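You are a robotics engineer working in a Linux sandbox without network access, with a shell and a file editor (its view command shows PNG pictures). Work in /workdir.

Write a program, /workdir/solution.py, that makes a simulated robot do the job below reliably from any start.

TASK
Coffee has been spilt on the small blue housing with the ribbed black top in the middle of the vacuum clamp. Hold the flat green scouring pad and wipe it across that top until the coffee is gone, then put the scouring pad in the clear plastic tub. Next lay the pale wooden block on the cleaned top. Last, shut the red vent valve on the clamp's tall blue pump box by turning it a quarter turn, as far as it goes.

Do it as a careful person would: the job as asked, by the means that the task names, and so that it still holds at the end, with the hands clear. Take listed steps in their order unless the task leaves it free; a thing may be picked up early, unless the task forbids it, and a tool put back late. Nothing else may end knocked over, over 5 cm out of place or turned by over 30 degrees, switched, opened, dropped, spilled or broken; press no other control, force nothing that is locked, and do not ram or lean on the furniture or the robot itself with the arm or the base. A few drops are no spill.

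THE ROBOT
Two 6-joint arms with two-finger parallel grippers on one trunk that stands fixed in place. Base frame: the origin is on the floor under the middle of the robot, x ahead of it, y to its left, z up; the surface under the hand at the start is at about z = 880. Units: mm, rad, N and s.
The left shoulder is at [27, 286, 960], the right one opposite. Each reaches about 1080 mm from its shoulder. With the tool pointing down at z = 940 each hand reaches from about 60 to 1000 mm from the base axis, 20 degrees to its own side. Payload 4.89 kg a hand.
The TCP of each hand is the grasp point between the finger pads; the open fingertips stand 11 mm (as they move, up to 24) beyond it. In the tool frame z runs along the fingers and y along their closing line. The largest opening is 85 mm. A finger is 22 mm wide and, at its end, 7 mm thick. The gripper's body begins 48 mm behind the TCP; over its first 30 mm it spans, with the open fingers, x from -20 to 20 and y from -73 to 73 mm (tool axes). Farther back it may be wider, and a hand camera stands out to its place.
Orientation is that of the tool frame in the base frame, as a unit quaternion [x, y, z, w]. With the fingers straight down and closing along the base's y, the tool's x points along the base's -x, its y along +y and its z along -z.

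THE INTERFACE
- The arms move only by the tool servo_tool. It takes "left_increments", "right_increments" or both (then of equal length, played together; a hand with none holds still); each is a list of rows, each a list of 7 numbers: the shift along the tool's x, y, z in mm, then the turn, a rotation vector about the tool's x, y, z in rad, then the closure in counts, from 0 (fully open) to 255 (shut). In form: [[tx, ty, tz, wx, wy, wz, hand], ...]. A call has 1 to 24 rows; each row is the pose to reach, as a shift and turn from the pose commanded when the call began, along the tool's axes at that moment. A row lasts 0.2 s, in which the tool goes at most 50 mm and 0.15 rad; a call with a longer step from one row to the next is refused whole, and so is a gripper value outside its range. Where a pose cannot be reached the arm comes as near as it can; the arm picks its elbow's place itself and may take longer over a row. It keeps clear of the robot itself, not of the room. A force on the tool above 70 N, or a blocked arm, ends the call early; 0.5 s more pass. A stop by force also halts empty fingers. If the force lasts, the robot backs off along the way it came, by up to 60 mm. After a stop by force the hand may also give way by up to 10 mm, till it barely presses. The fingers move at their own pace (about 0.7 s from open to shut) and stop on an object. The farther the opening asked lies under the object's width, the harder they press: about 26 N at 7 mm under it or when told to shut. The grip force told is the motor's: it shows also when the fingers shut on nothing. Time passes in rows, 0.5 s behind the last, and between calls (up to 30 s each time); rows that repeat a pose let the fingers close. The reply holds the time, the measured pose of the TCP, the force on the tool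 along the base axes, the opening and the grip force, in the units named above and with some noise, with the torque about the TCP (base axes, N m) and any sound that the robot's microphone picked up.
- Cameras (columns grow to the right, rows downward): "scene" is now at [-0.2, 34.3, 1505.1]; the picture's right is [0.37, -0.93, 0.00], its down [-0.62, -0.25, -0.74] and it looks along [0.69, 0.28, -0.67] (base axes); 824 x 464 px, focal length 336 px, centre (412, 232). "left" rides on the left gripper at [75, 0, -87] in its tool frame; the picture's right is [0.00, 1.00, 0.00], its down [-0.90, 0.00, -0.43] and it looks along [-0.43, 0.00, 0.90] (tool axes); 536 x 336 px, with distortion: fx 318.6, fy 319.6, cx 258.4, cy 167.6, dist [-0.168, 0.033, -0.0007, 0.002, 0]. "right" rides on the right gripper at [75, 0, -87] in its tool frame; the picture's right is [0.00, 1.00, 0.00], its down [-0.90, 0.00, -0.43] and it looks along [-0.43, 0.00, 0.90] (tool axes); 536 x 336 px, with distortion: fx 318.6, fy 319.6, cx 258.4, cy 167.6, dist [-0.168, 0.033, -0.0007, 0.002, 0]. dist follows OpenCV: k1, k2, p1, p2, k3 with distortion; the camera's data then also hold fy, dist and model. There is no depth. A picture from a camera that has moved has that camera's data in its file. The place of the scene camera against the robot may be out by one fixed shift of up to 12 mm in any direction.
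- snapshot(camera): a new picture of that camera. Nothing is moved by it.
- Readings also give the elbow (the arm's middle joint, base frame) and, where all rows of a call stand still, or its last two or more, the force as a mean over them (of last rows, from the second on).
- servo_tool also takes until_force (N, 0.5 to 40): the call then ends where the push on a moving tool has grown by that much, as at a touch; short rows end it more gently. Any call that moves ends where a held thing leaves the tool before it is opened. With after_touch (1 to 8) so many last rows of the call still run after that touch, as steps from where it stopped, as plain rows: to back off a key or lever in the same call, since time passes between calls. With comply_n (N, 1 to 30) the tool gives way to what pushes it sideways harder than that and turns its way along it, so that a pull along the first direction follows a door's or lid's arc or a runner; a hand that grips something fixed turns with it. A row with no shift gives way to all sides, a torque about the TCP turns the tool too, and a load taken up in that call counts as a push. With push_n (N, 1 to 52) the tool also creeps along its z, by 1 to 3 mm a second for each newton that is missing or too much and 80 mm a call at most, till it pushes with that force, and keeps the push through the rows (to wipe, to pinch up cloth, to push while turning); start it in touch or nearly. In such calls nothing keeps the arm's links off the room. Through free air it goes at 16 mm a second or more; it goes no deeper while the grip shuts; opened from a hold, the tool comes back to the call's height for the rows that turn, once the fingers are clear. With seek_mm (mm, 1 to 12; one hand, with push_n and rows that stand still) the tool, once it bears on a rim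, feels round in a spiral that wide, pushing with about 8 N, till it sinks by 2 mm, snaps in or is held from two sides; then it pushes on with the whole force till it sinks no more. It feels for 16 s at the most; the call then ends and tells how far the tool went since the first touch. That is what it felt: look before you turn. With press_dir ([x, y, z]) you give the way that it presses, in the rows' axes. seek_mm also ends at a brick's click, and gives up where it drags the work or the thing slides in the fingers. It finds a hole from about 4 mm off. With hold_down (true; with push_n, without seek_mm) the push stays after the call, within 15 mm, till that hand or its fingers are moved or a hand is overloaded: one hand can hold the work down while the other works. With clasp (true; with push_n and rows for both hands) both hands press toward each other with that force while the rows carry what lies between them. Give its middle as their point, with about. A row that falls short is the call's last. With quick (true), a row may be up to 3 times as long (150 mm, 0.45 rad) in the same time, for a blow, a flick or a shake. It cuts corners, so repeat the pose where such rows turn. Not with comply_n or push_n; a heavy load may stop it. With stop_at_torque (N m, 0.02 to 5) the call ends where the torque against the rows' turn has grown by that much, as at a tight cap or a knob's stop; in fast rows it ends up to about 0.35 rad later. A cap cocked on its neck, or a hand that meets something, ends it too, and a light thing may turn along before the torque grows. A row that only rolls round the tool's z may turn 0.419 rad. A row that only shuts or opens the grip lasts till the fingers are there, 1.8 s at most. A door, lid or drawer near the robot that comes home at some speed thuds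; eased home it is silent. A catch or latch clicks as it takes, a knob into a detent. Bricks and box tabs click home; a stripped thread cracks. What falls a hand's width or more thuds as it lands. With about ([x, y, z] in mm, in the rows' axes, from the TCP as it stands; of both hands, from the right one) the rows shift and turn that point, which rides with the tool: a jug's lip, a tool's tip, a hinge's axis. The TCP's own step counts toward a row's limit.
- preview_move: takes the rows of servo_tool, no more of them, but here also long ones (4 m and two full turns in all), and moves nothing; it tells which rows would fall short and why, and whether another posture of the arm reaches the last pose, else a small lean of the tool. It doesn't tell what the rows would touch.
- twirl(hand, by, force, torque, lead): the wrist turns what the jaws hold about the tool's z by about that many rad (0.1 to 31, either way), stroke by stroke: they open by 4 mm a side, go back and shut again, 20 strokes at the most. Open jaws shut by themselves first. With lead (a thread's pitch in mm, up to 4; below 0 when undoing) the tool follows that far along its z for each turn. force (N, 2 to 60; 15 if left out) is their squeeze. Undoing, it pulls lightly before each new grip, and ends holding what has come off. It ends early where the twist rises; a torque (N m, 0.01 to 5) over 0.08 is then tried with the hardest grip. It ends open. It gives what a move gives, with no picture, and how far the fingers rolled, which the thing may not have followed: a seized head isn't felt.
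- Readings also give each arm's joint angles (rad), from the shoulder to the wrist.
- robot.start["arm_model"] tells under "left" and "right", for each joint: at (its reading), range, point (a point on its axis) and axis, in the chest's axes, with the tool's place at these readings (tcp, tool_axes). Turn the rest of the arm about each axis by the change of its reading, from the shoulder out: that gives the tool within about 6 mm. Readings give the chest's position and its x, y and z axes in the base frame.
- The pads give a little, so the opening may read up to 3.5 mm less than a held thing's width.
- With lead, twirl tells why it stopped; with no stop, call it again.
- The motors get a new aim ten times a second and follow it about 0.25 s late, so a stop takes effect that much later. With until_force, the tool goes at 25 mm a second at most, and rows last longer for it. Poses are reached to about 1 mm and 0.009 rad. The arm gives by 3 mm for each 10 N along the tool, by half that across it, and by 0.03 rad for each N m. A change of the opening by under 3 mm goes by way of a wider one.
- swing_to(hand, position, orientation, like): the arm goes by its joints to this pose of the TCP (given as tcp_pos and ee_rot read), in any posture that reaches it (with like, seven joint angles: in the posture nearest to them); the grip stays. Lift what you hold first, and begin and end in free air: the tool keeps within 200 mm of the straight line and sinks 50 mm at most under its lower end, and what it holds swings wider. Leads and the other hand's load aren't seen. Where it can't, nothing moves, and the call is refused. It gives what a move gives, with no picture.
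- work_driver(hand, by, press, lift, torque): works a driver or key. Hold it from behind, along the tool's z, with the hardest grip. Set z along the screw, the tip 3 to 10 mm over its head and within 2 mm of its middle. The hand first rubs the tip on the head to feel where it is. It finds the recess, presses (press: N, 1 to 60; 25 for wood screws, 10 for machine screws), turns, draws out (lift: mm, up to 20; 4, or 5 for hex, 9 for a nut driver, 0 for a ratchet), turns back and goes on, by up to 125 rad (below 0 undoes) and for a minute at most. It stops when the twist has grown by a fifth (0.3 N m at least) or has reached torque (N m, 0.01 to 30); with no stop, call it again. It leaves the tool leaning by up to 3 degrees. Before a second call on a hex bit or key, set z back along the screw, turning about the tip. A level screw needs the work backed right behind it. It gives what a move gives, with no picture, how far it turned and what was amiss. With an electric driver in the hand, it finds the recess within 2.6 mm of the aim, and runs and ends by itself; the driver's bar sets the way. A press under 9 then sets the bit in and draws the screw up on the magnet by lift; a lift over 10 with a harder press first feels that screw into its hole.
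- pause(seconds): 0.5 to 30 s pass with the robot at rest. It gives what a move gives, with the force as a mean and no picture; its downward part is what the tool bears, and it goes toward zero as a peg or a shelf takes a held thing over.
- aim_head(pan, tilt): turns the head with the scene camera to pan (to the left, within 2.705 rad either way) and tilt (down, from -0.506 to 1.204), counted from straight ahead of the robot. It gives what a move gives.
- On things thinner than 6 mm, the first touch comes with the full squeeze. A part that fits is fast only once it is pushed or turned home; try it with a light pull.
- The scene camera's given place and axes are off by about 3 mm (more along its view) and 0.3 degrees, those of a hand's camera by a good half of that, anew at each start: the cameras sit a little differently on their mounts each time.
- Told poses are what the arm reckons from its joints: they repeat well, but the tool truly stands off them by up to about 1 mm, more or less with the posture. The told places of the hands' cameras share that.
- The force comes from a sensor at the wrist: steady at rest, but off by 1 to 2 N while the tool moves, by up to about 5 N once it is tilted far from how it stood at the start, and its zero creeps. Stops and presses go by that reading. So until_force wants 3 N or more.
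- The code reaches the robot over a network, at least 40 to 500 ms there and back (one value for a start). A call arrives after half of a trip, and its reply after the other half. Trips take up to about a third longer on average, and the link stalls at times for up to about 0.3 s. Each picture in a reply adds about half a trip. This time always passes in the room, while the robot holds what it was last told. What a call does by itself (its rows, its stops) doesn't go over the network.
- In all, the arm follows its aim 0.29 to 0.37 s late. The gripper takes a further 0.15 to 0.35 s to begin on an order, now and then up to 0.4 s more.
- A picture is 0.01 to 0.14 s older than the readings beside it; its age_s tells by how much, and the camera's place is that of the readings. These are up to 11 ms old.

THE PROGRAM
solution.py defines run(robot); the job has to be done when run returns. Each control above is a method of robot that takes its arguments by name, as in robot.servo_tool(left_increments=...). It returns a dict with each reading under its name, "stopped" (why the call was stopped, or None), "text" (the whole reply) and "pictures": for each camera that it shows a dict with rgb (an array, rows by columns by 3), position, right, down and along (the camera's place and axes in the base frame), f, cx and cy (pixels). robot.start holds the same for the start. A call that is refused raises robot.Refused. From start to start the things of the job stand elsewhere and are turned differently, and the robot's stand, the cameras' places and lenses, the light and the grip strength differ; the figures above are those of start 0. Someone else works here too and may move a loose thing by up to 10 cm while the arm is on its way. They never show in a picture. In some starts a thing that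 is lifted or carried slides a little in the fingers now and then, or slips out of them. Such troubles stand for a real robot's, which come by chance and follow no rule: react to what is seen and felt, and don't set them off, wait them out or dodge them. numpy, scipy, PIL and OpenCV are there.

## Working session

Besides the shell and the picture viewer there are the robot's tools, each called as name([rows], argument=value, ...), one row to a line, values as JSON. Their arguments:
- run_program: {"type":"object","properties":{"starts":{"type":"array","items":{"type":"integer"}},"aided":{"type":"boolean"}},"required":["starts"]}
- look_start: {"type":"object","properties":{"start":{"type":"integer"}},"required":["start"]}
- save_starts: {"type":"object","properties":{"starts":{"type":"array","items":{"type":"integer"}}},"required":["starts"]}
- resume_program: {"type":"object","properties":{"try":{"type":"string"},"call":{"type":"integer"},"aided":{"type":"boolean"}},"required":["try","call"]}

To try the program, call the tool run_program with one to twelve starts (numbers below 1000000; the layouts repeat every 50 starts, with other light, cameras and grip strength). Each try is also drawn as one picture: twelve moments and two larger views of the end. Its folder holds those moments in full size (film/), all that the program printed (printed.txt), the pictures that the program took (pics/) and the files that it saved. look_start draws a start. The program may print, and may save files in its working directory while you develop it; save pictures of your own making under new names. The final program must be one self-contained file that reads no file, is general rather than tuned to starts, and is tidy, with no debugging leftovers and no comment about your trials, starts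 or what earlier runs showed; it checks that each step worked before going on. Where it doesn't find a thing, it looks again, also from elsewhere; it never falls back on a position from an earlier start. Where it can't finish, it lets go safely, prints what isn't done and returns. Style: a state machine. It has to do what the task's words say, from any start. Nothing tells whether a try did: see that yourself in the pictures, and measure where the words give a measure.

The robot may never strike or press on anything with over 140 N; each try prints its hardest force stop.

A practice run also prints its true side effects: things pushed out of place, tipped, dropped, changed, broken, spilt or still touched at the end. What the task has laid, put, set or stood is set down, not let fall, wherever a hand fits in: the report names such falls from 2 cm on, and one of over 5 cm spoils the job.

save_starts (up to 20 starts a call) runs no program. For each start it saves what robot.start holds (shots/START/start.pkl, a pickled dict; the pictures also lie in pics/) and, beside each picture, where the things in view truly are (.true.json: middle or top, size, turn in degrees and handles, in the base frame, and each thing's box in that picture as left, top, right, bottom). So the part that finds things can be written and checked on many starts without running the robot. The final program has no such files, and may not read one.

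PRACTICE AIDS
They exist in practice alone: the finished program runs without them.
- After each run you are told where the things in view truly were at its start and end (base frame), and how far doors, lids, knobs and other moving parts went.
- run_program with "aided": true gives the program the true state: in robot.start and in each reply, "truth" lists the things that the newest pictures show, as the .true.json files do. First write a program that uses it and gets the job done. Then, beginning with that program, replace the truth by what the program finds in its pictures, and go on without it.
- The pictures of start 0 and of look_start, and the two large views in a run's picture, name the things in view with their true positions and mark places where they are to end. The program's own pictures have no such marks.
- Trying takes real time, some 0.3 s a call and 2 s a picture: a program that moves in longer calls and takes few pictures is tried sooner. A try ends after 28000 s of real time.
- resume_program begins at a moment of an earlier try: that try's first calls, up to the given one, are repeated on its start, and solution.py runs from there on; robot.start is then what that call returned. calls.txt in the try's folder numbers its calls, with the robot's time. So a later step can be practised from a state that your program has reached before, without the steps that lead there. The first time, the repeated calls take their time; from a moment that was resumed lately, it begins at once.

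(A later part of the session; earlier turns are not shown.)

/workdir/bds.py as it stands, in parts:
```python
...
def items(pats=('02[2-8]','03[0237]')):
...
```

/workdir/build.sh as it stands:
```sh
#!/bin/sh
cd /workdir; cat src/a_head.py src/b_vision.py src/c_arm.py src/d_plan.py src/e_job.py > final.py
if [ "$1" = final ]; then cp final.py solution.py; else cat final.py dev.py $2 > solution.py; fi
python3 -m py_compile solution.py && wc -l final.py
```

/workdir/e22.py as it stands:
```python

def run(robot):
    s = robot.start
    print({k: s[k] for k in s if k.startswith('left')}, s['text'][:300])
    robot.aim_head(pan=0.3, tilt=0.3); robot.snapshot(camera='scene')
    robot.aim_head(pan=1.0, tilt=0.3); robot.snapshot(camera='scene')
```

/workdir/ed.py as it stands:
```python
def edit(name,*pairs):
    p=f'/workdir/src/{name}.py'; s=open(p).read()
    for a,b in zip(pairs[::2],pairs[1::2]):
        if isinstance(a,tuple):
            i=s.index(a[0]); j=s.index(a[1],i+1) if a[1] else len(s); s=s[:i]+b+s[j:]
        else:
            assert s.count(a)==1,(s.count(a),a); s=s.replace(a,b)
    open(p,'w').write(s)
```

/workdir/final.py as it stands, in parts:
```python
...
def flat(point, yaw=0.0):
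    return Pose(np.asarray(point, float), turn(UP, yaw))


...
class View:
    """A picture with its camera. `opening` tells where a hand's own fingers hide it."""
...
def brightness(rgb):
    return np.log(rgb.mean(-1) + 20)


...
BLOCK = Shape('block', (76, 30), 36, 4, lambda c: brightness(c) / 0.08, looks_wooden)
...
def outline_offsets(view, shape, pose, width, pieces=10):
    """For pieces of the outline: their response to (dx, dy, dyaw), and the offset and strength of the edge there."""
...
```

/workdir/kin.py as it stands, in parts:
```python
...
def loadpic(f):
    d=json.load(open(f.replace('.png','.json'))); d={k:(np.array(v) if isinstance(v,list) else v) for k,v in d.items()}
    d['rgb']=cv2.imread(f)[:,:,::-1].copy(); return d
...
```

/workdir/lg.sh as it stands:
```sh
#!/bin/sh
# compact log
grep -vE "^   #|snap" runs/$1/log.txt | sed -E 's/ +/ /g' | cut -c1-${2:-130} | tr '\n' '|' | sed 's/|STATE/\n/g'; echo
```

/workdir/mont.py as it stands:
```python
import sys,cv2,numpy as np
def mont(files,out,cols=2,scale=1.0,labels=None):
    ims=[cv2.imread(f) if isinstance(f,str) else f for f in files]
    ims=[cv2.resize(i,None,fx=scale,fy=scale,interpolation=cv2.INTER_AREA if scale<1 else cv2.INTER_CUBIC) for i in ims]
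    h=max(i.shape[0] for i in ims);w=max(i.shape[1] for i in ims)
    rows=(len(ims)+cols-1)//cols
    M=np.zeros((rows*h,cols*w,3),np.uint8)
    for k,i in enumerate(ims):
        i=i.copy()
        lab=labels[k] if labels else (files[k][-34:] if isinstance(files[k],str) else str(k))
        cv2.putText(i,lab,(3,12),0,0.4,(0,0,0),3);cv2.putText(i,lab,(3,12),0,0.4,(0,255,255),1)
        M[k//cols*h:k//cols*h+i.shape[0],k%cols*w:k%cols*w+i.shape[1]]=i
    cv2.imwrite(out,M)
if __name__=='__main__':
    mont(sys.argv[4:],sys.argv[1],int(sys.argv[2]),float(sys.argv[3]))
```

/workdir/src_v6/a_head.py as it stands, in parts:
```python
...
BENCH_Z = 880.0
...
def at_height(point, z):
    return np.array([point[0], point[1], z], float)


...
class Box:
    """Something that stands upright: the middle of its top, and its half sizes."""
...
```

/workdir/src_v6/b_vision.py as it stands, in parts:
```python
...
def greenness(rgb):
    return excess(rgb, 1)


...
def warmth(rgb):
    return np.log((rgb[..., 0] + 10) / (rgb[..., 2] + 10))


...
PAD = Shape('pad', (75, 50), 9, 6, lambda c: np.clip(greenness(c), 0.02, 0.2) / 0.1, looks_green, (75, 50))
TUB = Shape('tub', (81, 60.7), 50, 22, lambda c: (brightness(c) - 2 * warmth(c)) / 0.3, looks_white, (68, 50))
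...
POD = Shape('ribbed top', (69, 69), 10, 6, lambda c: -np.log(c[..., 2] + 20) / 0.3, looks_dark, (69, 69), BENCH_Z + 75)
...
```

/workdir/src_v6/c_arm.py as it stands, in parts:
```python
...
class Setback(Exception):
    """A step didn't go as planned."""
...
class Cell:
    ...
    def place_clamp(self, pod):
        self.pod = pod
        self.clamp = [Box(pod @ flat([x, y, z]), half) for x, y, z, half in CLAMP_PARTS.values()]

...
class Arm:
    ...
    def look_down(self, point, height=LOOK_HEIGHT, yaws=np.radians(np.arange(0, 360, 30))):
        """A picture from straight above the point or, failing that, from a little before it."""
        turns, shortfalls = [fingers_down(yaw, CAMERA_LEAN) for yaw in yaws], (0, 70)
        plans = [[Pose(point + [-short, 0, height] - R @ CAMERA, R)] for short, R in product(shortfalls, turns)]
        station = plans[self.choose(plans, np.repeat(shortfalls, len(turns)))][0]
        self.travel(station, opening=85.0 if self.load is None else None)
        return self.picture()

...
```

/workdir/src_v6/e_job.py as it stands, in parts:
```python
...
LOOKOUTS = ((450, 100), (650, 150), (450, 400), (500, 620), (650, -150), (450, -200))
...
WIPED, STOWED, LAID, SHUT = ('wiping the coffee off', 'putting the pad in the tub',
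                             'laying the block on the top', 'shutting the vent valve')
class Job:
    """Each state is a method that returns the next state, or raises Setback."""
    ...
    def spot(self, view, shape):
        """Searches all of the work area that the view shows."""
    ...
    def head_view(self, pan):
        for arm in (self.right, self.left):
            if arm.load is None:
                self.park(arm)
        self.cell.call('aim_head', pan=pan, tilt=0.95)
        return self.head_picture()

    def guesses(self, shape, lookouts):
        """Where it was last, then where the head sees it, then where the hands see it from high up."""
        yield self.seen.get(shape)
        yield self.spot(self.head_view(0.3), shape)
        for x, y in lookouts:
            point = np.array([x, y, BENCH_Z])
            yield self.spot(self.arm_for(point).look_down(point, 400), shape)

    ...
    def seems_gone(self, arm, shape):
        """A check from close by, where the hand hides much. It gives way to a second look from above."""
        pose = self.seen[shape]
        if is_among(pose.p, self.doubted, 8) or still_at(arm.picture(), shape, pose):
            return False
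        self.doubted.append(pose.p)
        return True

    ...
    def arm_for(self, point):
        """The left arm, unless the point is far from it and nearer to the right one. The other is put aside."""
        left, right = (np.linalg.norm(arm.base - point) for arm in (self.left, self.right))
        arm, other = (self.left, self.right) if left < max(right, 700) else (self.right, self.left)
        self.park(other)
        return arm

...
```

```bash
cd /workdir && cat > t17.py <<'EOF'
import pickle,numpy as np,collections,sys
R=pickle.load(open('blk0.3.pkl','rb'))
def pc(a,q=(0,1,5,25,50,75,95,99,100)): return np.round(np.nanpercentile(a,q),2).tolist() if len(a) else None
for scene in (False,True):
    S=[r for r in R if r['scene']==scene and r['ok']]
    T={};E={}
    for r in S:
        D=E if r['edge'] else T
        if r['err']<(40 if r['edge'] else 12) and (r['f'] not in D or r['share']>D[r['f']]['share']): D[r['f']]=r
    print('edge fits on flat',len(E),pc([r['share'] for r in E.values()]))
    print([(f,round(e['share'],2),round(T[f]['share'],2) if f in T else None) for f,e in E.items() if e['share']>0.66 and (f not in T or T[f]['share']<e['share']+0.05)])
    print('near-miss flat',[(r['f'],round(r['share'],2),round(r['err'])) for r in S if not r['edge'] and 12<=r['err']<=40 and r['share']>0.68][:20])
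    if not scene:
        print('centred low',[(f,round(r['share'],2),round(r['off'])) for f,r in T.items() if r['off']<80 and r['h']<300 and r['share']<0.85])
EOF
python3 t17.py; ./lg.sh 037_start162 | head -70 | cut -c1-200
```

```text
edge fits on flat 257 [0.45, 0.48, 0.48, 0.51, 0.52, 0.58, 0.61, 0.65, 0.69]
[]
near-miss flat [('runs/023_start10/pics/013_right.png', np.float32(0.7), 27), ('runs/030_start110/pics/013_right.png', np.float32(0.74), 27)]
centred low [('runs/023_start8/pics/097_left.png', np.float64(0.75), 2), ('runs/026_start16/pics/029_left.png', np.float64(0.68), 18), ('runs/026_start16/pics/057_left.png', np.float64(0.82), 3), ('runs/026_start16/pics/142_left.png', np.float64(0.82), 3), ('runs/027_start32/pics/163_left.png', np.float32(0.75), 73), ('runs/028_start30/pics/179_left.png', np.float32(0.84), 70), ('runs/032_start132/pics/138_left.png', np.float64(0.78), 2), ('runs/032_start132/pics/142_left.png', np.float32(0.82), 45), ('runs/037_start97/pics/140_left.png', np.float32(0.81), 46)]
edge fits on flat 15 [0.46, 0.46, 0.47, 0.48, 0.5, 0.77, 0.8, 0.8, 0.8]
[]
near-miss flat [('runs/023_start5/pics/038_scene.png', np.float64(0.8), 39), ('runs/023_start5/pics/038_scene.png', np.float64(0.82), 38), ('runs/026_start19/pics/038_scene.png', np.float64(0.93), 15), ('runs/026_start22/pics/038_scene.png', np.float64(1.0), 12), ('runs/030_start105/pics/039_scene.png', np.float64(0.78), 38), ('runs/030_start105/pics/039_scene.png', np.float64(0.8), 38), ('runs/030_start105/pics/039_scene.png', np.float64(0.78), 38), ('runs/032_start118/pics/037_scene.png', np.float64(0.87), 17), ('runs/032_start131/pics/037_scene.png', np.float64(0.71), 14), ('runs/037_start162/pics/156_scene.png', np.float64(0.74), 27), ('runs/037_start162/pics/203_scene.png', np.float64(0.77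), 27), ('runs/037_start162/pics/223_scene.png', np.float64(0.76), 27), ('runs/037_start162/pics/287_scene.png', np.float64(0.77), 27), ('runs/037_start162/pics/317_scene.png', np.float64(0.76), 27), ('runs/037_start162/pics/364_scene.png', np.float64(0.76), 27), ('runs/037_start162/pics/418_scene.png', np.float64(0.79), 27), ('runs/037_start162/pics/437_scene.png', np.float64(0.77), 27), ('runs/037_start162/pics/502_scene.png', np.float64(0.79), 27), ('runs/037_start162/pics/521_scene.png', np.float64(0.77), 27), ('runs/037_start162/pics/582_scene.png', np.float64(0.76), 27)]
STATE survey #0 t0.0| locate ribbed top (456.0,-258.8,965.0) 89.9 q0.82 ERR [-2. 1.2 0. ]| locate tub (420.3,313.4,930.0) 21.1 q1.00 ERR [-5.7 -1.6 0. ]| locate block (787.9,-74.0,916.0) 175.4 q1.00 E
 map_bench #10 t17.8| locate tub (424.3,314.2,930.0) 20.7 q1.00 ERR [-1.7 -0.8 0. ]| locate tub (427.6,312.1,930.0) 20.8 q1.00 ERR [ 1.6 -2.9 0. ]| bench_edge 227.99433588474034| locate block (789.5,-
 find_pad #25 t46.3| loose_pad (391.1,109.7,889.5) 76.7 tilt 0 ctr [391. 110. 885.] TRUE [391.0, 111.0, 885.0] y-103.0 t0
 slide_pad #30 t58.2| plan_push face 167 d50 shift 135.0| locate tub (420.2,313.4,930.0) 21.1 q1.00 ERR [-5.8 -1.6 0. ]| locate block (788.0,-74.0,916.0) 175.4 q1.00 ERR [-2. 2. 0.]| pad_lies_at True|
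 find_pad #40 t79.7| loose_pad (259.5,140.5,891.0) 76.7 tilt 2 ctr [259. 140. 886.] TRUE [259.0, 142.0, 885.0] y-103.0 t0
 slide_pad #43 t82.3| plan_push face -103 d75 shift 70.0| locate tub None | locate block (788.1,-74.2,916.0) 175.5 q1.00 ERR [-1.9 1.8 0. ]| pad_lies_at True
 find_pad #50 t100.1| loose_pad (242.1,71.0,889.8) 76.7 tilt 1 ctr [242. 71. 885.] TRUE [242.0, 72.0, 885.0] y-103.0 t0
 take_pad #53 t103.5| pad_lies_at True| HELD d50 [-0.2 4.5 28.3] turn -0.4 cam [0.2 0.3 6.4] [0.2 0.3 0.7]
 wipe #65 t135.2| locate pad (459.1,-145.9,1042.5) -0.6 q0.90 ERR [ 0.1 -0.4 -0.2]| HELD d50 [ 1.2 4.5 34.9] turn -0.7 cam [0.2 0.3 6.4] [0.2 0.3 0.7]
 check_top #93 t208.1| locate pad (457.1,-140.5,1045.9) -0.4 q0.90 ERR [0.1 0.1 0.2]| HELD d50 [ 1.1 4.5 35.9] turn -1.1 cam [0.2 0.3 6.4] [0.2 0.3 0.7]| coffee_area 0
 stow_pad #95 t209.3| still_at tub True q0.69 [-0.9 -3.4 0. ]| locate tub (419.4,313.1,930.0) -159.4 q0.78 ERR [-6.6 -1.9 0. ]| locate block (788.1,-73.9,916.0) 175.4 q1.00 ERR [-1.9 2.1 0. ]| HELD d5
 check_tub #106 t241.6| loose_pad (435.2,315.7,915.0) -162.5 tilt 19 ctr [437. 316. 911.] TRUE [435.0, 317.0, 912.0] y18.0 t18
 find_block #110 t250.5| locate block (789.4,-77.1,916.0) 174.6 q1.00 ERR [-0.6 -1.1 0. ]
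 take_block #115 t263.2| still_at block False q0.35 [-1.1 2.9 0. ]
 find_block #120 t276.6| locate block None | locate block None | locate block None | locate block None | locate block None | locate block None | locate block None | locate block None | locate block No
 take_block #138 t307.3| still_at block False q0.51 [-0.3 1.7 0. ]
 find_block #142 t312.9| locate block (262.9,-48.3,916.0) 89.9 q0.68 ERR [-584.1 -47.3 0. ]
 take_block #145 t315.7| still_at block False q0.50 [ 2.7 -2.7 0. ]
 find_block #149 t321.4| locate block (262.6,-46.8,916.0) 90.1 q0.66 ERR [-584.4 -45.8 0. ]
 take_block #152 t324.2|SETBACK Setback the fingers missed the block
 find_block #158 t337.3| locate block None | locate block None | locate block None | locate block None | locate block None | locate block None | locate block (263.1,-45.8,916.0) 90.0 q0.60 ERR [-583.9
 tip_block #179 t367.0
 find_block #183 t376.6| locate block None | locate block None | locate block None | locate block None | locate block None | locate block None | locate block None | locate block None | locate block No
 find_block #242 t476.4| locate block None | locate block None | locate block None | locate block None | locate block None | locate block None | locate block None | locate block None | locate block No
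 tip_block #258 t507.7
 find_block #262 t517.5| locate block None | locate block None | locate block None | locate block None | locate block None | locate block None | locate block None | locate block None | locate block No
 tip_block #268 t522.7
 find_block #272 t531.9| locate block None | locate block None | locate block None | locate block None | locate block None | locate block None | locate block None | locate block None | locate block No
 tip_block #312 t594.0
 find_block #317 t609.6| locate block None | locate block None | locate block None | locate block None | locate block None | locate block None | locate block None | locate block None | locate block No
 find_block #368 t695.6| locate block None | locate block None | locate block None | locate block None | locate block None | locate block None | locate block None | locate block None | locate block No
 tip_block #384 t728.8
 find_block #388 t738.9| locate block None | locate block None | locate block None | locate block None | locate block None | locate block None | locate block None | locate block None | locate block No
 find_block #449 t863.9| locate block None | locate block None | locate block None | locate block None | locate block None | locate block None | locate block None | locate block None | locate block No
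 tip_block #465 t895.8
 find_block #469 t905.5| locate block None | locate block None | locate block None | locate block None | locate block None | locate block None | locate block None | locate block None | locate block No
 find_block #520 t990.8| locate block None | locate block None | locate block None | locate block (394.0,-110.1,940.0) 0.3 q0.69 ERR [-453. -109.1 12. ]
 tip_block #524 t1001.1
 find_block #528 t1012.2| locate block None | locate block None | locate block None | locate block None | locate block None | locate block None | locate block None | locate block None | locate block N
 tip_block #554 t1059.4
 give_up #559 t1075.7
 clear_hands #560 t1077.0|
```

```bash
cd /workdir && diff -rq src src_v6; python3 -c "
from PIL import Image
fs=['026_start16/pics/029_left','026_start16/pics/057_left','023_start8/pics/097_left','032_start132/pics/138_left','027_start32/pics/163_left','030_start110/pics/013_right']
im=Image.new('RGB',(1608,672))
for k,f in enumerate(fs):
    a=Image.open(f'runs/{f}.png'); im.paste(a,((k%3)*536,(k//3)*336))
im.save('pics/m.png')"
```

```text
(no output)
```

View /workdir/pics/m.png

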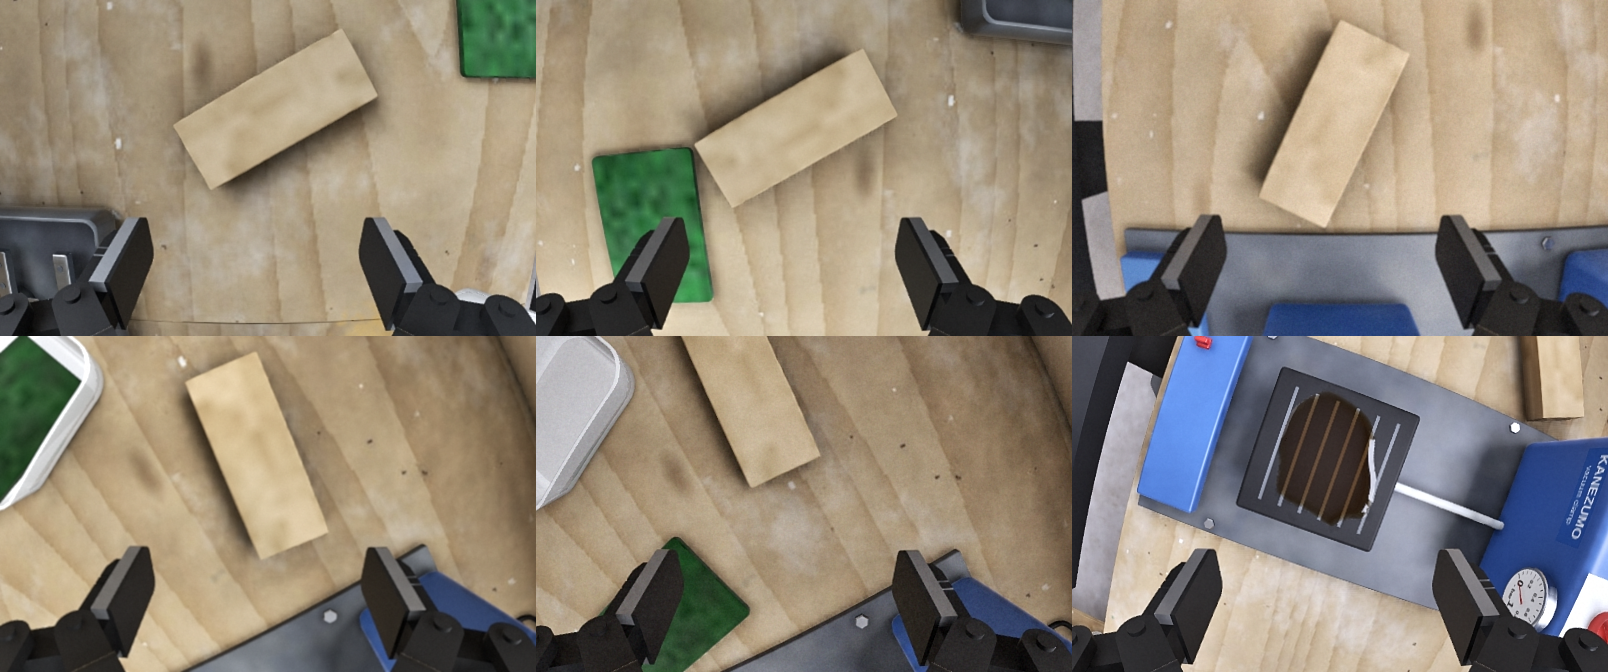

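```bash
cd /workdir && cat > t18.py <<'EOF'
from final import *
from kin import loadpic
import pickle,glob,json
R=pickle.load(open('blk0.3.pkl','rb'))
B=replace(BLOCK,cue=lambda c: brightness(c)/0.3)
np.set_printoptions(precision=1,suppress=True,linewidth=200)
for f in ['026_start16/pics/029_left','026_start16/pics/057_left','023_start8/pics/097_left','032_start132/pics/138_left']:
    r=max((r for r in R if f in r['f'] and not r['edge']),key=lambda r:r['share'])
    v=View(loadpic(r['f']),85)
    _,o,s=outline_offsets(v,B,flat(r['p'],r['yaw']),5.0)
    print(f,r['share']); print(np.median(o.reshape(4,-1),1),np.median(s.reshape(4,-1),1))
S={}
for f in glob.glob('shots/*/pics/*.true.json')+glob.glob('shots/*/*.true.json'):
    d=json.load(open(f))
    for t in (d if isinstance(d,list) else d.get('things',[])):
        if 'block' in t['name']: S[int(f.split('/')[1])]=(t['name'],t.get('size'))
print(sorted(S.items())[:50])
EOF
python3 t18.py
```

```text
026_start16/pics/029_left 0.675
[-2.5 -0.8 -2.8 -0.9] [1.3 3.5 1.4 1.7]
026_start16/pics/057_left 0.825
[-2.5 -0.8 -2.8 -1. ] [1.2 3.3 1.9 1.5]
023_start8/pics/097_left 0.75
[-1.8 -0.5 -2.3 -0.5] [0.8 3.3 1.  1.1]
032_start132/pics/138_left 0.775
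[-2.3 -0.8 -2.6 -1. ] [1.5 3.2 1.2 1.7]
[]
```

```bash
cd /workdir && find . -name "*.true.json" | head -3; python3 - <<'EOF'
import glob,json,collections
S=collections.defaultdict(set)
for f in glob.glob('**/*.true.json',recursive=True):
    d=json.load(open(f))
    L=d if isinstance(d,list) else next(v for v in d.values() if isinstance(v,list))
    for t in L:
        S[t.get('name')].add(tuple(t.get('size') or ()))
for k,v in S.items():
    if any(w in str(k) for w in ('block','pad','tub','wood')): print(k,sorted(v)[:60])
print(list(S)[:50])
EOF
```

```text
./shots/3/pics/000_scene.true.json
./shots/3/pics/000_right.true.json
./shots/3/pics/000_left.true.json
scouring pad [(150.0, 100.0, 9.0)]
plastic drip tub [(160.0, 120.0, 50.0)]
['scouring pad', 'plastic drip tub', 'pine offcut', 'vacuum clamp pod', 'vacuum clamp vent valve', 'vacuum clamp switch', 'cabinet hinge arm', 'cabinet hinge', 'hinge tray', 'screw box', 'vacuum clamp plug']
```

```bash
cd /workdir && python3 - <<'EOF'
import glob,json,collections
S={}
for f in glob.glob('shots/*/pics/*.true.json'):
    d=json.load(open(f))
    L=d if isinstance(d,list) else next(v for v in d.values() if isinstance(v,list))
    for t in L:
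        if t['name']=='pine offcut': S[int(f.split('/')[1])]=tuple(t['size'])
print(collections.Counter(S.values()))
EOF
```

```text
Counter({(152.0, 60.0, 36.0): 40})
```

```bash
cd /workdir && python3 - <<'EOF'
import glob,re,numpy as np
Q=[]
for f in sorted(glob.glob('runs/02[5-9]_*/log.txt')+glob.glob('runs/03*/log.txt')):
    last=''
    for l in open(f):
        if 'snap ' in l: last=l.split('snap ')[1].split()[0]
        m=re.search(r'locate block \(.*?\) \S+ q([\d.]+)(?: ERR \[(.*?)\])?',l)
        if m and '037_start162' not in f:
            e=np.hypot(*np.array(m[2].split(),float)[:2]) if m[2] else -1
            Q.append((float(m[1]),round(e),f.split('/')[1],last))
Q.sort(); print(len(Q)); print(Q[:40])
EOF
cat dev.py | head -80
```

```text
494
[(0.42, 110, '027_start32', 'left'), (0.55, 30, '026_start14', 'left'), (0.58, 56, '026_start14', 'left'), (0.59, 1, '026_start22', 'left'), (0.62, 343, '030_start104', 'scene'), (0.71, 247, '033_start117', 'left'), (0.75, 3, '027_start32', 'left'), (0.76, 28, '026_start14', 'scene'), (0.77, 259, '033_start117', 'scene'), (0.77, 259, '033_start117', 'scene'), (0.78, 6, '027_start32', 'right'), (0.78, 37, '030_start105', 'scene'), (0.8, 8, '037_start176', 'scene'), (0.8, 9, '033_start126', 'scene'), (0.81, 105, '028_start38', 'scene'), (0.81, 259, '033_start117', 'scene'), (0.82, 5, '030_start104', 'scene'), (0.82, 5, '030_start104', 'scene'), (0.82, 5, '030_start104', 'scene'), (0.82, 8, '026_start20', 'scene'), (0.82, 8, '033_start126', 'scene'), (0.84, 2, '028_start35', 'left'), (0.85, 3, '030_start105', 'scene'), (0.85, 5, '030_start105', 'scene'), (0.85, 11, '033_start123', 'scene'), (0.85, 105, '028_start38', 'scene'), (0.85, 145, '026_start16', 'scene'), (0.88, 13, '030_start108', 'scene'), (0.88, 14, '030_start111',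 'scene'), (0.9, 6, '030_start110', 'scene'), (0.9, 13, '030_start108', 'scene'), (0.9, 145, '026_start16', 'scene'), (0.91, 1, '028_start30', 'left'), (0.91, 2, '033_start123', 'left'), (0.92, 14, '030_start111', 'scene'), (0.93, 3, '027_start30', 'scene'), (0.93, 4, '027_start30', 'scene'), (0.93, 5, '026_start14', 'scene'), (0.93, 5, '026_start14', 'scene'), (0.93, 6, '028_start38', 'scene')]


# ================= development hooks =================
import functools, time as _time, traceback
_log = open('log.txt', 'w')
_truth = {}
_NAMES = {'pad': 'scouring pad', 'tub': 'plastic drip tub', 'block': 'pine offcut', 'ribbed top': 'vacuum clamp pod'}
def _say(*a):
    print(*a, file=_log, flush=True)
def _fmt(p):
    return 'None' if p is None else f'({p.p[0]:.1f},{p.p[1]:.1f},{p.p[2]:.1f}) {np.degrees(p.yaw):.1f}'
def _tr(n):
    t = _truth.get(_NAMES.get(n, n))
    return '' if not t else f"{t.get('centre', t.get('top'))} y{t.get('yaw', t.get('now'))} t{t.get('tilt')}"
_call = Cell.call
_count = [0]
def _c(self, control, **a):
    r = _call(self, control, **a); _count[0] += 1
    for t in r.get('truth') or []: _truth[t['name']] = t
    if control == 'servo_tool':
        h = 'left' if 'left_increments' in a else 'right'
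        _say(f"   #{_count[0]} t{r['t']} {h[0]} n{len(a[h+'_increments'])}", {k: v for k, v in a.items() if 'incr' not in k and k != 'press_dir'} or '', r[h+'_tcp_pos'], 'F', r[h+'_wrist_force'], 'w', r[h+'_grip_width'], (r['stopped'] or '')[11:75], r['text'][r['text'].find('heard'):][:40].replace('\n', ' ') if 'heard' in r['text'] else '')
    elif control == 'preview_move':
        if 'fall short' in r['text']: _say(f'  #{_count[0]} PREVIEW', r['text'][:170])
    elif control == 'snapshot':
        _say(f"  #{_count[0]} snap {a['camera']}", 'pad', _tr('pad'), 'blk', _tr('block'), 'tub', _tr('tub'))
    return r
Cell.call = _c
_locate = locate
def locate(view, shape, *a, **k):
    p = _locate(view, shape, *a, **k)
    t = _truth.get(_NAMES.get(shape.name)); e = ''
    if t and p:
        c = p.p if 'top' in t else p.at([0, 0, -shape.height / 2])
        e = f"ERR {(c - t.get('centre', t.get('top'))).round(1)}"
    _say('  locate', shape.name, _fmt(p), 'q%.2f' % fit_outline(view, shape, p)[1] if p else '', e)
    return p
def _trace(name, show=str):
    f = globals()[name]
    def g(*a, **k):
        r = f(*a, **k); _say('  ' + name, show(r)); return r
    globals()[name] = g
_trace('bench_edge'); _trace('pad_lies_at'); _trace('coffee_area'); _trace('locate_valve', _fmt)
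_trace('loose_pad', lambda r: r and _fmt(r) + ' tilt %.0f ctr %s TRUE %s' % (np.degrees(np.arccos(r.R[2, 2])), r.at([0, 0, -4.5]).round(), _tr('pad')))
_trace('plan_push', lambda r: r and f'face {np.degrees(r[0].frame.yaw):.0f} d{r[0].depth} shift {r[1].round(0)}')
def _state(name):
    f = getattr(Job, name)
    @functools.wraps(f)
    def g(self, *a, **k):
        _say(f"STATE {name} #{_count[0]} t{self.cell.readings['t']}")
        try:
            return f(self, *a, **k)
        except Setback as e:
            _say('SETBACK', type(e).__name__, e); raise
        except Exception:
            _say(traceback.format_exc()); raise
    setattr(Job, name, g)
for _n in 'survey map_bench find_pad slide_pad take_pad wipe check_top stow_pad find_tub check_tub take_block lay_block check_block turn_valve check_valve clear_hands give_up set_block_aside regrip_pad find_block tip_block settle_pad nudge_pad find_neighbours'.split():
    if hasattr(Job, _n): _state(_n)
_hold = Job.hold_pad
def _h(self, edge):
    _hold(self, edge); f = self.held.frame
    _say('  HELD', f'd{edge.depth}', f.p.round(1), 'turn %.1f' % np.degrees(np.arctan2(f.R[0, 0], f.R[2, 0])), 'cam', self.left.camera_error.round(1), self.right.camera_error.round(1))
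Job.hold_pad = _h
_still = still_at
def still_at(view, shape, pose):
    now, share = fit_outline(view, shape, pose); r = _still(view, shape, pose)
    _say('  still_at', shape.name, r, 'q%.2f' % share, (now.p - pose.p).round(1)); return r
```

```bash
cd /workdir && python3 - <<'EOF'
from ed import edit
edit('b_vision',
"""    dark, light = np.percentile(brightness(inside), [4, 96])
    return (light - dark < 0.45 and np.median(greenness(inside)) < 0.06
            and np.median(warmth(inside)) > max(0.05, np.median(warmth(around)) - 0.18))
""",
"""    shades, tints = (np.ptp(np.percentile(measure(inside), [4, 96])) for measure in (brightness, warmth))
    return (shades < 0.95 and tints < 0.32 and np.median(greenness(inside)) < 0.06     # a shadow may lie across it
            and np.median(warmth(inside)) > max(0.05, np.median(warmth(around)) - 0.18))
""",
"""    stands_on: float = BENCH_Z
""",
"""    stands_on: float = BENCH_Z
    sure: float = 0.65  # the share of the outline that has to fit
""",
"lambda c: brightness(c) / 0.08, looks_wooden)", "lambda c: brightness(c) / 0.28, looks_wooden, sure=0.73)",
"""def locate(view, shape, plane, span=(130, 130), least=0.65, accept=lambda pose: True):""",
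"""def locate(view, shape, plane, span=(130, 130), least=None, accept=lambda pose: True):""",
"if share >= least and right_colours", "if share >= (least or shape.sure) and right_colours")
edit('c_arm',
'''    """What the hand held has left it."""
''',
'''    """What the hand held has left it."""


class OutOfReach(Setback):
    """The arm has no way to do any of the plans, and has not moved."""
''',
"raise Setback(f'the {self.name} arm finds no way there')", "raise OutOfReach(f'the {self.name} arm finds no way there')")
edit('e_job',
"return self.measure(view, shape, middle, span, least=0.6)", "return self.measure(view, shape, middle, span, least=shape.sure - 0.06)",
"def measure(self, view, shape, near, span=(190, 190), least=0.65):", "def measure(self, view, shape, near, span=(190, 190), least=None):",
('    def guesses(self, shape, lookouts):', '    def seems_gone('),
'''    def guesses(self, shape, lookouts):
        """Where it was last, then where the head sees it, then where the hands see it from high up."""
        last = self.seen.get(shape)
        yield last
        yield self.spot(self.head_view(0.3), shape)
        for place in ([last.p] if last else []) + list(lookouts):
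            point = at_height(place, BENCH_Z)
            with suppress(OutOfReach):
                yield self.spot(self.arm_for(point).look_down(point, 400), shape)

    def close_in(self, shape, guess, arm):
        """Follows a guess till the thing is right under the camera. None if it leads to nothing."""
        for _ in range(3):
            view = (arm or self.arm_for(guess.p)).look_down(guess.p)
            pose = self.measure(view, shape, guess.p)
            if pose and np.linalg.norm(pose.p - guess.p) < 40:
                return pose
            guess = pose or self.spot(view, shape)
            if guess is None:
                break
        return None

    def find(self, shape, arm=None, lookouts=LOOKOUTS):
        """Measures a thing from straight above."""
        for guess in filter(None, self.guesses(shape, lookouts)):
            with suppress(OutOfReach):
                pose = self.close_in(shape, guess, arm)
                if pose:
                    self.seen[shape] = pose
                    return pose
        raise Setback(f'the {shape.name} is nowhere to be seen within reach')

''')
EOF
./build.sh dev; ls *.py; ls -t x*.py e*.py 2>/dev/null | head; sed -n 110,126p runs/037_start162/calls.txt | cut -c1-150
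```

```text
1529 final.py
bds.py
cof.py
cof2.py
dev.py
ds.py
e1.py
e10.py
e11.py
e12.py
e13.py
e14.py
e2.py
e20.py
e21.py
e22.py
e23.py
e24.py
e25.py
e3.py
e4.py
e5.py
e6.py
e7.py
e8.py
e9.py
ed.py
final.py
kin.py
layouts.py
lib0.py
mont.py
solution.py
st.py
st2.py
summ.py
t1.py
t10.py
t11.py
t12.py
t13.py
t14.py
t15.py
t16.py
t17.py
t18.py
t2.py
t3.py
t4.py
t5.py
t6.py
t7.py
t8.py
t9.py
tp.py
tv.py
e25.py
e24.py
e23.py
e22.py
e21.py
e20.py
ed.py
e14.py
e13.py
e12.py
110 250.8 s snapshot
111 255.1 s servo_tool
112 255.4 s preview_move
113 261.1 s servo_tool
114 263.2 s servo_tool
115 263.5 s snapshot
116 264.1 s preview_move
117 269.6 s servo_tool
118 275.2 s servo_tool
119 276.6 s servo_tool
120 276.8 s snapshot
121 277.3 s preview_move
122 282.1 s servo_tool
123 282.3 s snapshot
124 289.1 s servo_tool
125 290.5 s aim_head
126 290.7 s snapshot
```

```bash
cd /workdir && ls -d */; grep -l "def run" *.py */*.py 2>/dev/null | grep -v "^src\|^runs"; grep -n "HELD\|locate ribbed\|bench_edge" runs/037_start162/log.txt | head; sed -n '/STATE take_block #115/,/#138/p' runs/037_start162/log.txt | grep -v "block None" | cut -c1-220
```

```text
__pycache__/
pics/
runs/
shots/
src/
src_v1/
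src_v2/
src_v3/
src_v4/
src_v5/
src_v6/
start0/
e1.py
e10.py
e11.py
e12.py
e13.py
e14.py
e2.py
e20.py
e22.py
e25.py
e3.py
e4.py
e5.py
e6.py
e7.py
e8.py
e9.py
final.py
solution.py
5:  locate ribbed top (456.0,-258.8,965.0) 89.9 q0.82 ERR [-2.   1.2  0. ]
10:  locate ribbed top (456.5,-261.2,965.0) -0.2 q1.00 ERR [-1.5 -1.2  0. ]
13:  locate ribbed top (457.2,-260.5,965.0) -0.3 q1.00 ERR [-0.8 -0.5  0. ]
24:  bench_edge 227.99433588474034
84:  HELD d50 [-0.2  4.5 28.3] turn -0.4 cam [0.2 0.3 6.4] [0.2 0.3 0.7]
90:  HELD d50 [ 1.2  4.5 34.9] turn -0.7 cam [0.2 0.3 6.4] [0.2 0.3 0.7]
121:  HELD d50 [ 1.1  4.5 35.9] turn -1.1 cam [0.2 0.3 6.4] [0.2 0.3 0.7]
134:  HELD d50 [ 1.   4.5 29.2] turn -1.3 cam [0.2 0.3 6.4] [0.2 0.3 0.7]
STATE take_block #115 t263.2
   #117 t269.6 r n21  [789.8, -77.0, 1082.7] F [-0.1, 0.7, 0.1] w 75.2  
   #118 t275.2 r n24 {'until_force': 5.0} [789.6, -76.2, 966.5] F [0.8, 0.5, 0.4] w 75.2  
   #119 t276.6 r n2 {'until_force': 5.0} [789.7, -77.4, 955.5] F [0.2, 0.4, 0.1] w 75.2  
  #120 snap right pad [435.0, 317.0, 912.0] y18.0 t18 blk [847.0, -1.0, 898.0] y7.0 t0 tub [426.0, 317.0, 905.0] y-160.0 t0
  still_at block False q0.35 [-1.1  2.9  0. ]
STATE find_block #120 t276.6
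   #122 t282.1 r n19  [788.5, -121.2, 1089.9] F [0.2, 1.4, -1.0] w 85.2  
  #123 snap right pad [435.0, 317.0, 912.0] y18.0 t18 blk [847.0, -1.0, 898.0] y7.0 t0 tub [426.0, 317.0, 905.0] y-160.0 t0
   #124 t289.1 r n23  [381.3, -520.8, 1279.5] F [0.7, 0.2, -0.4] w 85.2  
  #126 snap scene pad [435.0, 317.0, 912.0] y18.0 t18 blk [847.0, -1.0, 898.0] y7.0 t0 tub [426.0, 317.0, 905.0] y-160.0 t0
  locate block (704.1,106.4,926.0) 94.4 q0.62 ERR [-142.9  107.4   10. ]
   #128 t295.5 l n16  [703.4, 61.9, 1060.2] F [-0.2, 1.3, 0.4] w 85.2  
  #129 snap left pad [435.0, 317.0, 912.0] y18.0 t18 blk [847.0, -1.0, 898.0] y7.0 t0 tub [426.0, 317.0, 905.0] y-160.0 t0
   #131 t300.2 l n10  [450.1, 55.4, 1172.9] F [0.0, 0.9, 0.0] w 85.2  
  #132 snap left pad [435.0, 317.0, 912.0] y18.0 t18 blk [847.0, -1.0, 898.0] y7.0 t0 tub [426.0, 317.0, 905.0] y-160.0 t0
  locate block (506.2,-22.2,940.0) 95.5 q0.66 ERR [-340.8  -21.2   12. ]
   #134 t303.5 l n6  [506.4, -66.4, 1074.0] F [-0.6, 1.2, 0.5] w 85.2  
  #135 snap left pad [435.0, 317.0, 912.0] y18.0 t18 blk [847.0, -1.0, 898.0] y7.0 t0 tub [426.0, 317.0, 905.0] y-160.0 t0
  locate block (287.6,-44.8,916.0) 91.6 q0.61 ERR [-559.4  -43.8    0. ]
   #137 t307.3 l n8  [310.4, -82.7, 1049.2] F [-0.7, 0.1, 0.2] w 85.2  
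  #138 snap left pad [435.0, 317.0, 912.0] y18.0 t18 blk [847.0, -1.0, 898.0] y7.0 t0 tub [426.0, 317.0, 905.0] y-160.0 t0
```

```bash
cd /workdir && cat > x1.py <<'EOF'

def run(robot):
    job = Job(robot); c = job.cell
    c.place_clamp(flat([457.0, -260.8, 965.0], -0.004))
    job.bench = Box(flat([728, 0, BENCH_Z]), (500, 1500))
    job.left.camera_error = np.array([0.2, 0.3, 6.4]); job.right.camera_error = np.array([0.2, 0.3, 0.7])
    job.seen = {POD: c.pod, TUB: flat([426, 317, 930], np.radians(20)), BLOCK: flat([789.4, -77.1, 916], np.radians(174.6)), PAD: flat([435, 317, 915])}
    job.to_do = [LAID, SHUT]; job.right.opening = 75.0
    job.survey = job.find_block
    job.run()
EOF
grep -n "arm_model" e25.py e22.py | head -3; ./build.sh dev x1.py
```

```text
1529 final.py
```

resume_program(try="037_start162", call=120, aided=true)

```text
start 162: the program ran to its end; ended at 353 s after 36 calls; force stops 0; side effects: none; picture: runs/038_start162/film.png
truly, at the start (base frame, mm): scouring pad middle [391.0, 111.0, 885.0], turned -103.0 degrees; plastic drip tub middle [426.0, 315.0, 905.0], turned -159.0 degrees; pine offcut middle [790.0, -76.0, 898.0], turned -5.0 degrees; vacuum clamp pod top [458.0, -260.0, 965.0], turned -90.0 degrees; vacuum clamp vent valve middle [723.0, -310.0, 1061.0], turned to 90.0 degrees (shut 0.0, open 90.0); vacuum clamp switch middle [283.0, -180.0, 916.0], slid to 0.0 (shut 0.0, open 14.0)
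truly, at the end (base frame, mm): scouring pad middle [435.0, 317.0, 912.0], turned 18.0 degrees; plastic drip tub middle [426.0, 317.0, 905.0], turned -160.0 degrees; pine offcut middle [458.0, -259.0, 983.0], turned 0.0 degrees; vacuum clamp pod top [458.0, -260.0, 965.0], turned -90.0 degrees; vacuum clamp vent valve middle [723.0, -310.0, 1061.0], turned to -0.0 degrees (shut 0.0, open 90.0); cabinet hinge arm middle [712.0, 350.0, 904.0], turned to -0.0 degrees (shut 0.0, open 100.0); bare fibreboard door middle [458.0, -774.0, 925.0], turned -88.0 degrees; cabinet hinge arm middle [712.0, 249.0, 904.0], turned to -0.0 degrees (shut 0.0, open 100.0)
truly, parts that move: vacuum clamp vent valve turns from 0 (shut) to 90 (open) degrees: 90 at the start, 0 to 90 on the way, -0 at the end; vacuum clamp switch slides from 0 (shut) to 14 (open) mm: 0 at the start, 0 to 0 on the way, 0 at the end; cabinet hinge arm turns from 0 (shut) to 100 (open) degrees: -0 at the start, -0 to -0 on the way, -0 at the end; cabinet hinge arm turns from 0 (shut) to 100 (open) degrees: -0 at the start, -0 to -0 on the way, -0 at the end; cabinet hinge arm turns from 0 (shut) to 100 (open) degrees: -0 at the start, -0 to -0 on the way, -0 at the end; cabinet hinge arm turns from 0 (shut) to 100 (open) degrees: -0 at the start, -0 to -0 on the way, -0 at the end; cabinet hinge arm turns from 0 (shut) to 100 (open) degrees: -0 at the start, -0 to -0 on the way, -0 at the end; cabinet hinge arm turns from 0 (shut) to 100 (open) degrees: -0 at the start, -0 to -0 on the way, -0 at the end
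The job is done.
```

```bash
cd /workdir && ./lg.sh 038_start162 | cut -c1-260; cp -r src src_v7; ./build.sh dev; cat cof.py
```

```text
STATE find_block #0 t276.8| locate block (846.2,-3.2,916.0) 6.4 q1.00 ERR [-0.8 -2.2 0. ]| locate block (846.3,-2.7,916.0) 6.5 q1.00 ERR [-0.7 -1.7 0. ]
 take_block #6 t285.0| still_at block True q0.91 [0.3 0. 0. ]
 lay_block #12 t299.5
 check_block #19 t315.0| locate block None | locate block None | locate block (457.5,-260.6,1001.0) 179.6 q0.98 ERR [-0.5 -1.6 0. ]
 turn_valve #22 t317.6| locate_valve (722.2,-311.8,1061.0) -46.5
 check_valve #32 t343.3| locate_valve (722.2,-311.8,1061.0) 45.5
 clear_hands #35 t348.8|
1529 final.py
import sys,glob,json,cv2,numpy as np
from mont import mont
def station_pics(d):
    fs=[]
    for f in sorted(glob.glob(d+'/pics/*_right.json')):
        c=json.load(open(f))
        if 'along' in c and c['along'][1]>0.6: fs.append(f.replace('.json','.png'))
    return fs
if __name__=='__main__':
    ims=[];labs=[]
    for d in sorted(sum((glob.glob(f'runs/{n}*') for n in sys.argv[3:]),[])):
        fs=station_pics(d)
        ims.append(np.clip(cv2.imread(fs[-1])[72:198,190:332]*1.6,0,255).astype(np.uint8)); labs.append(d.split('start')[1]+f' n{len(fs)}')
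    mont(ims,'pics/m.png',int(sys.argv[1]),float(sys.argv[2]),labs)
```

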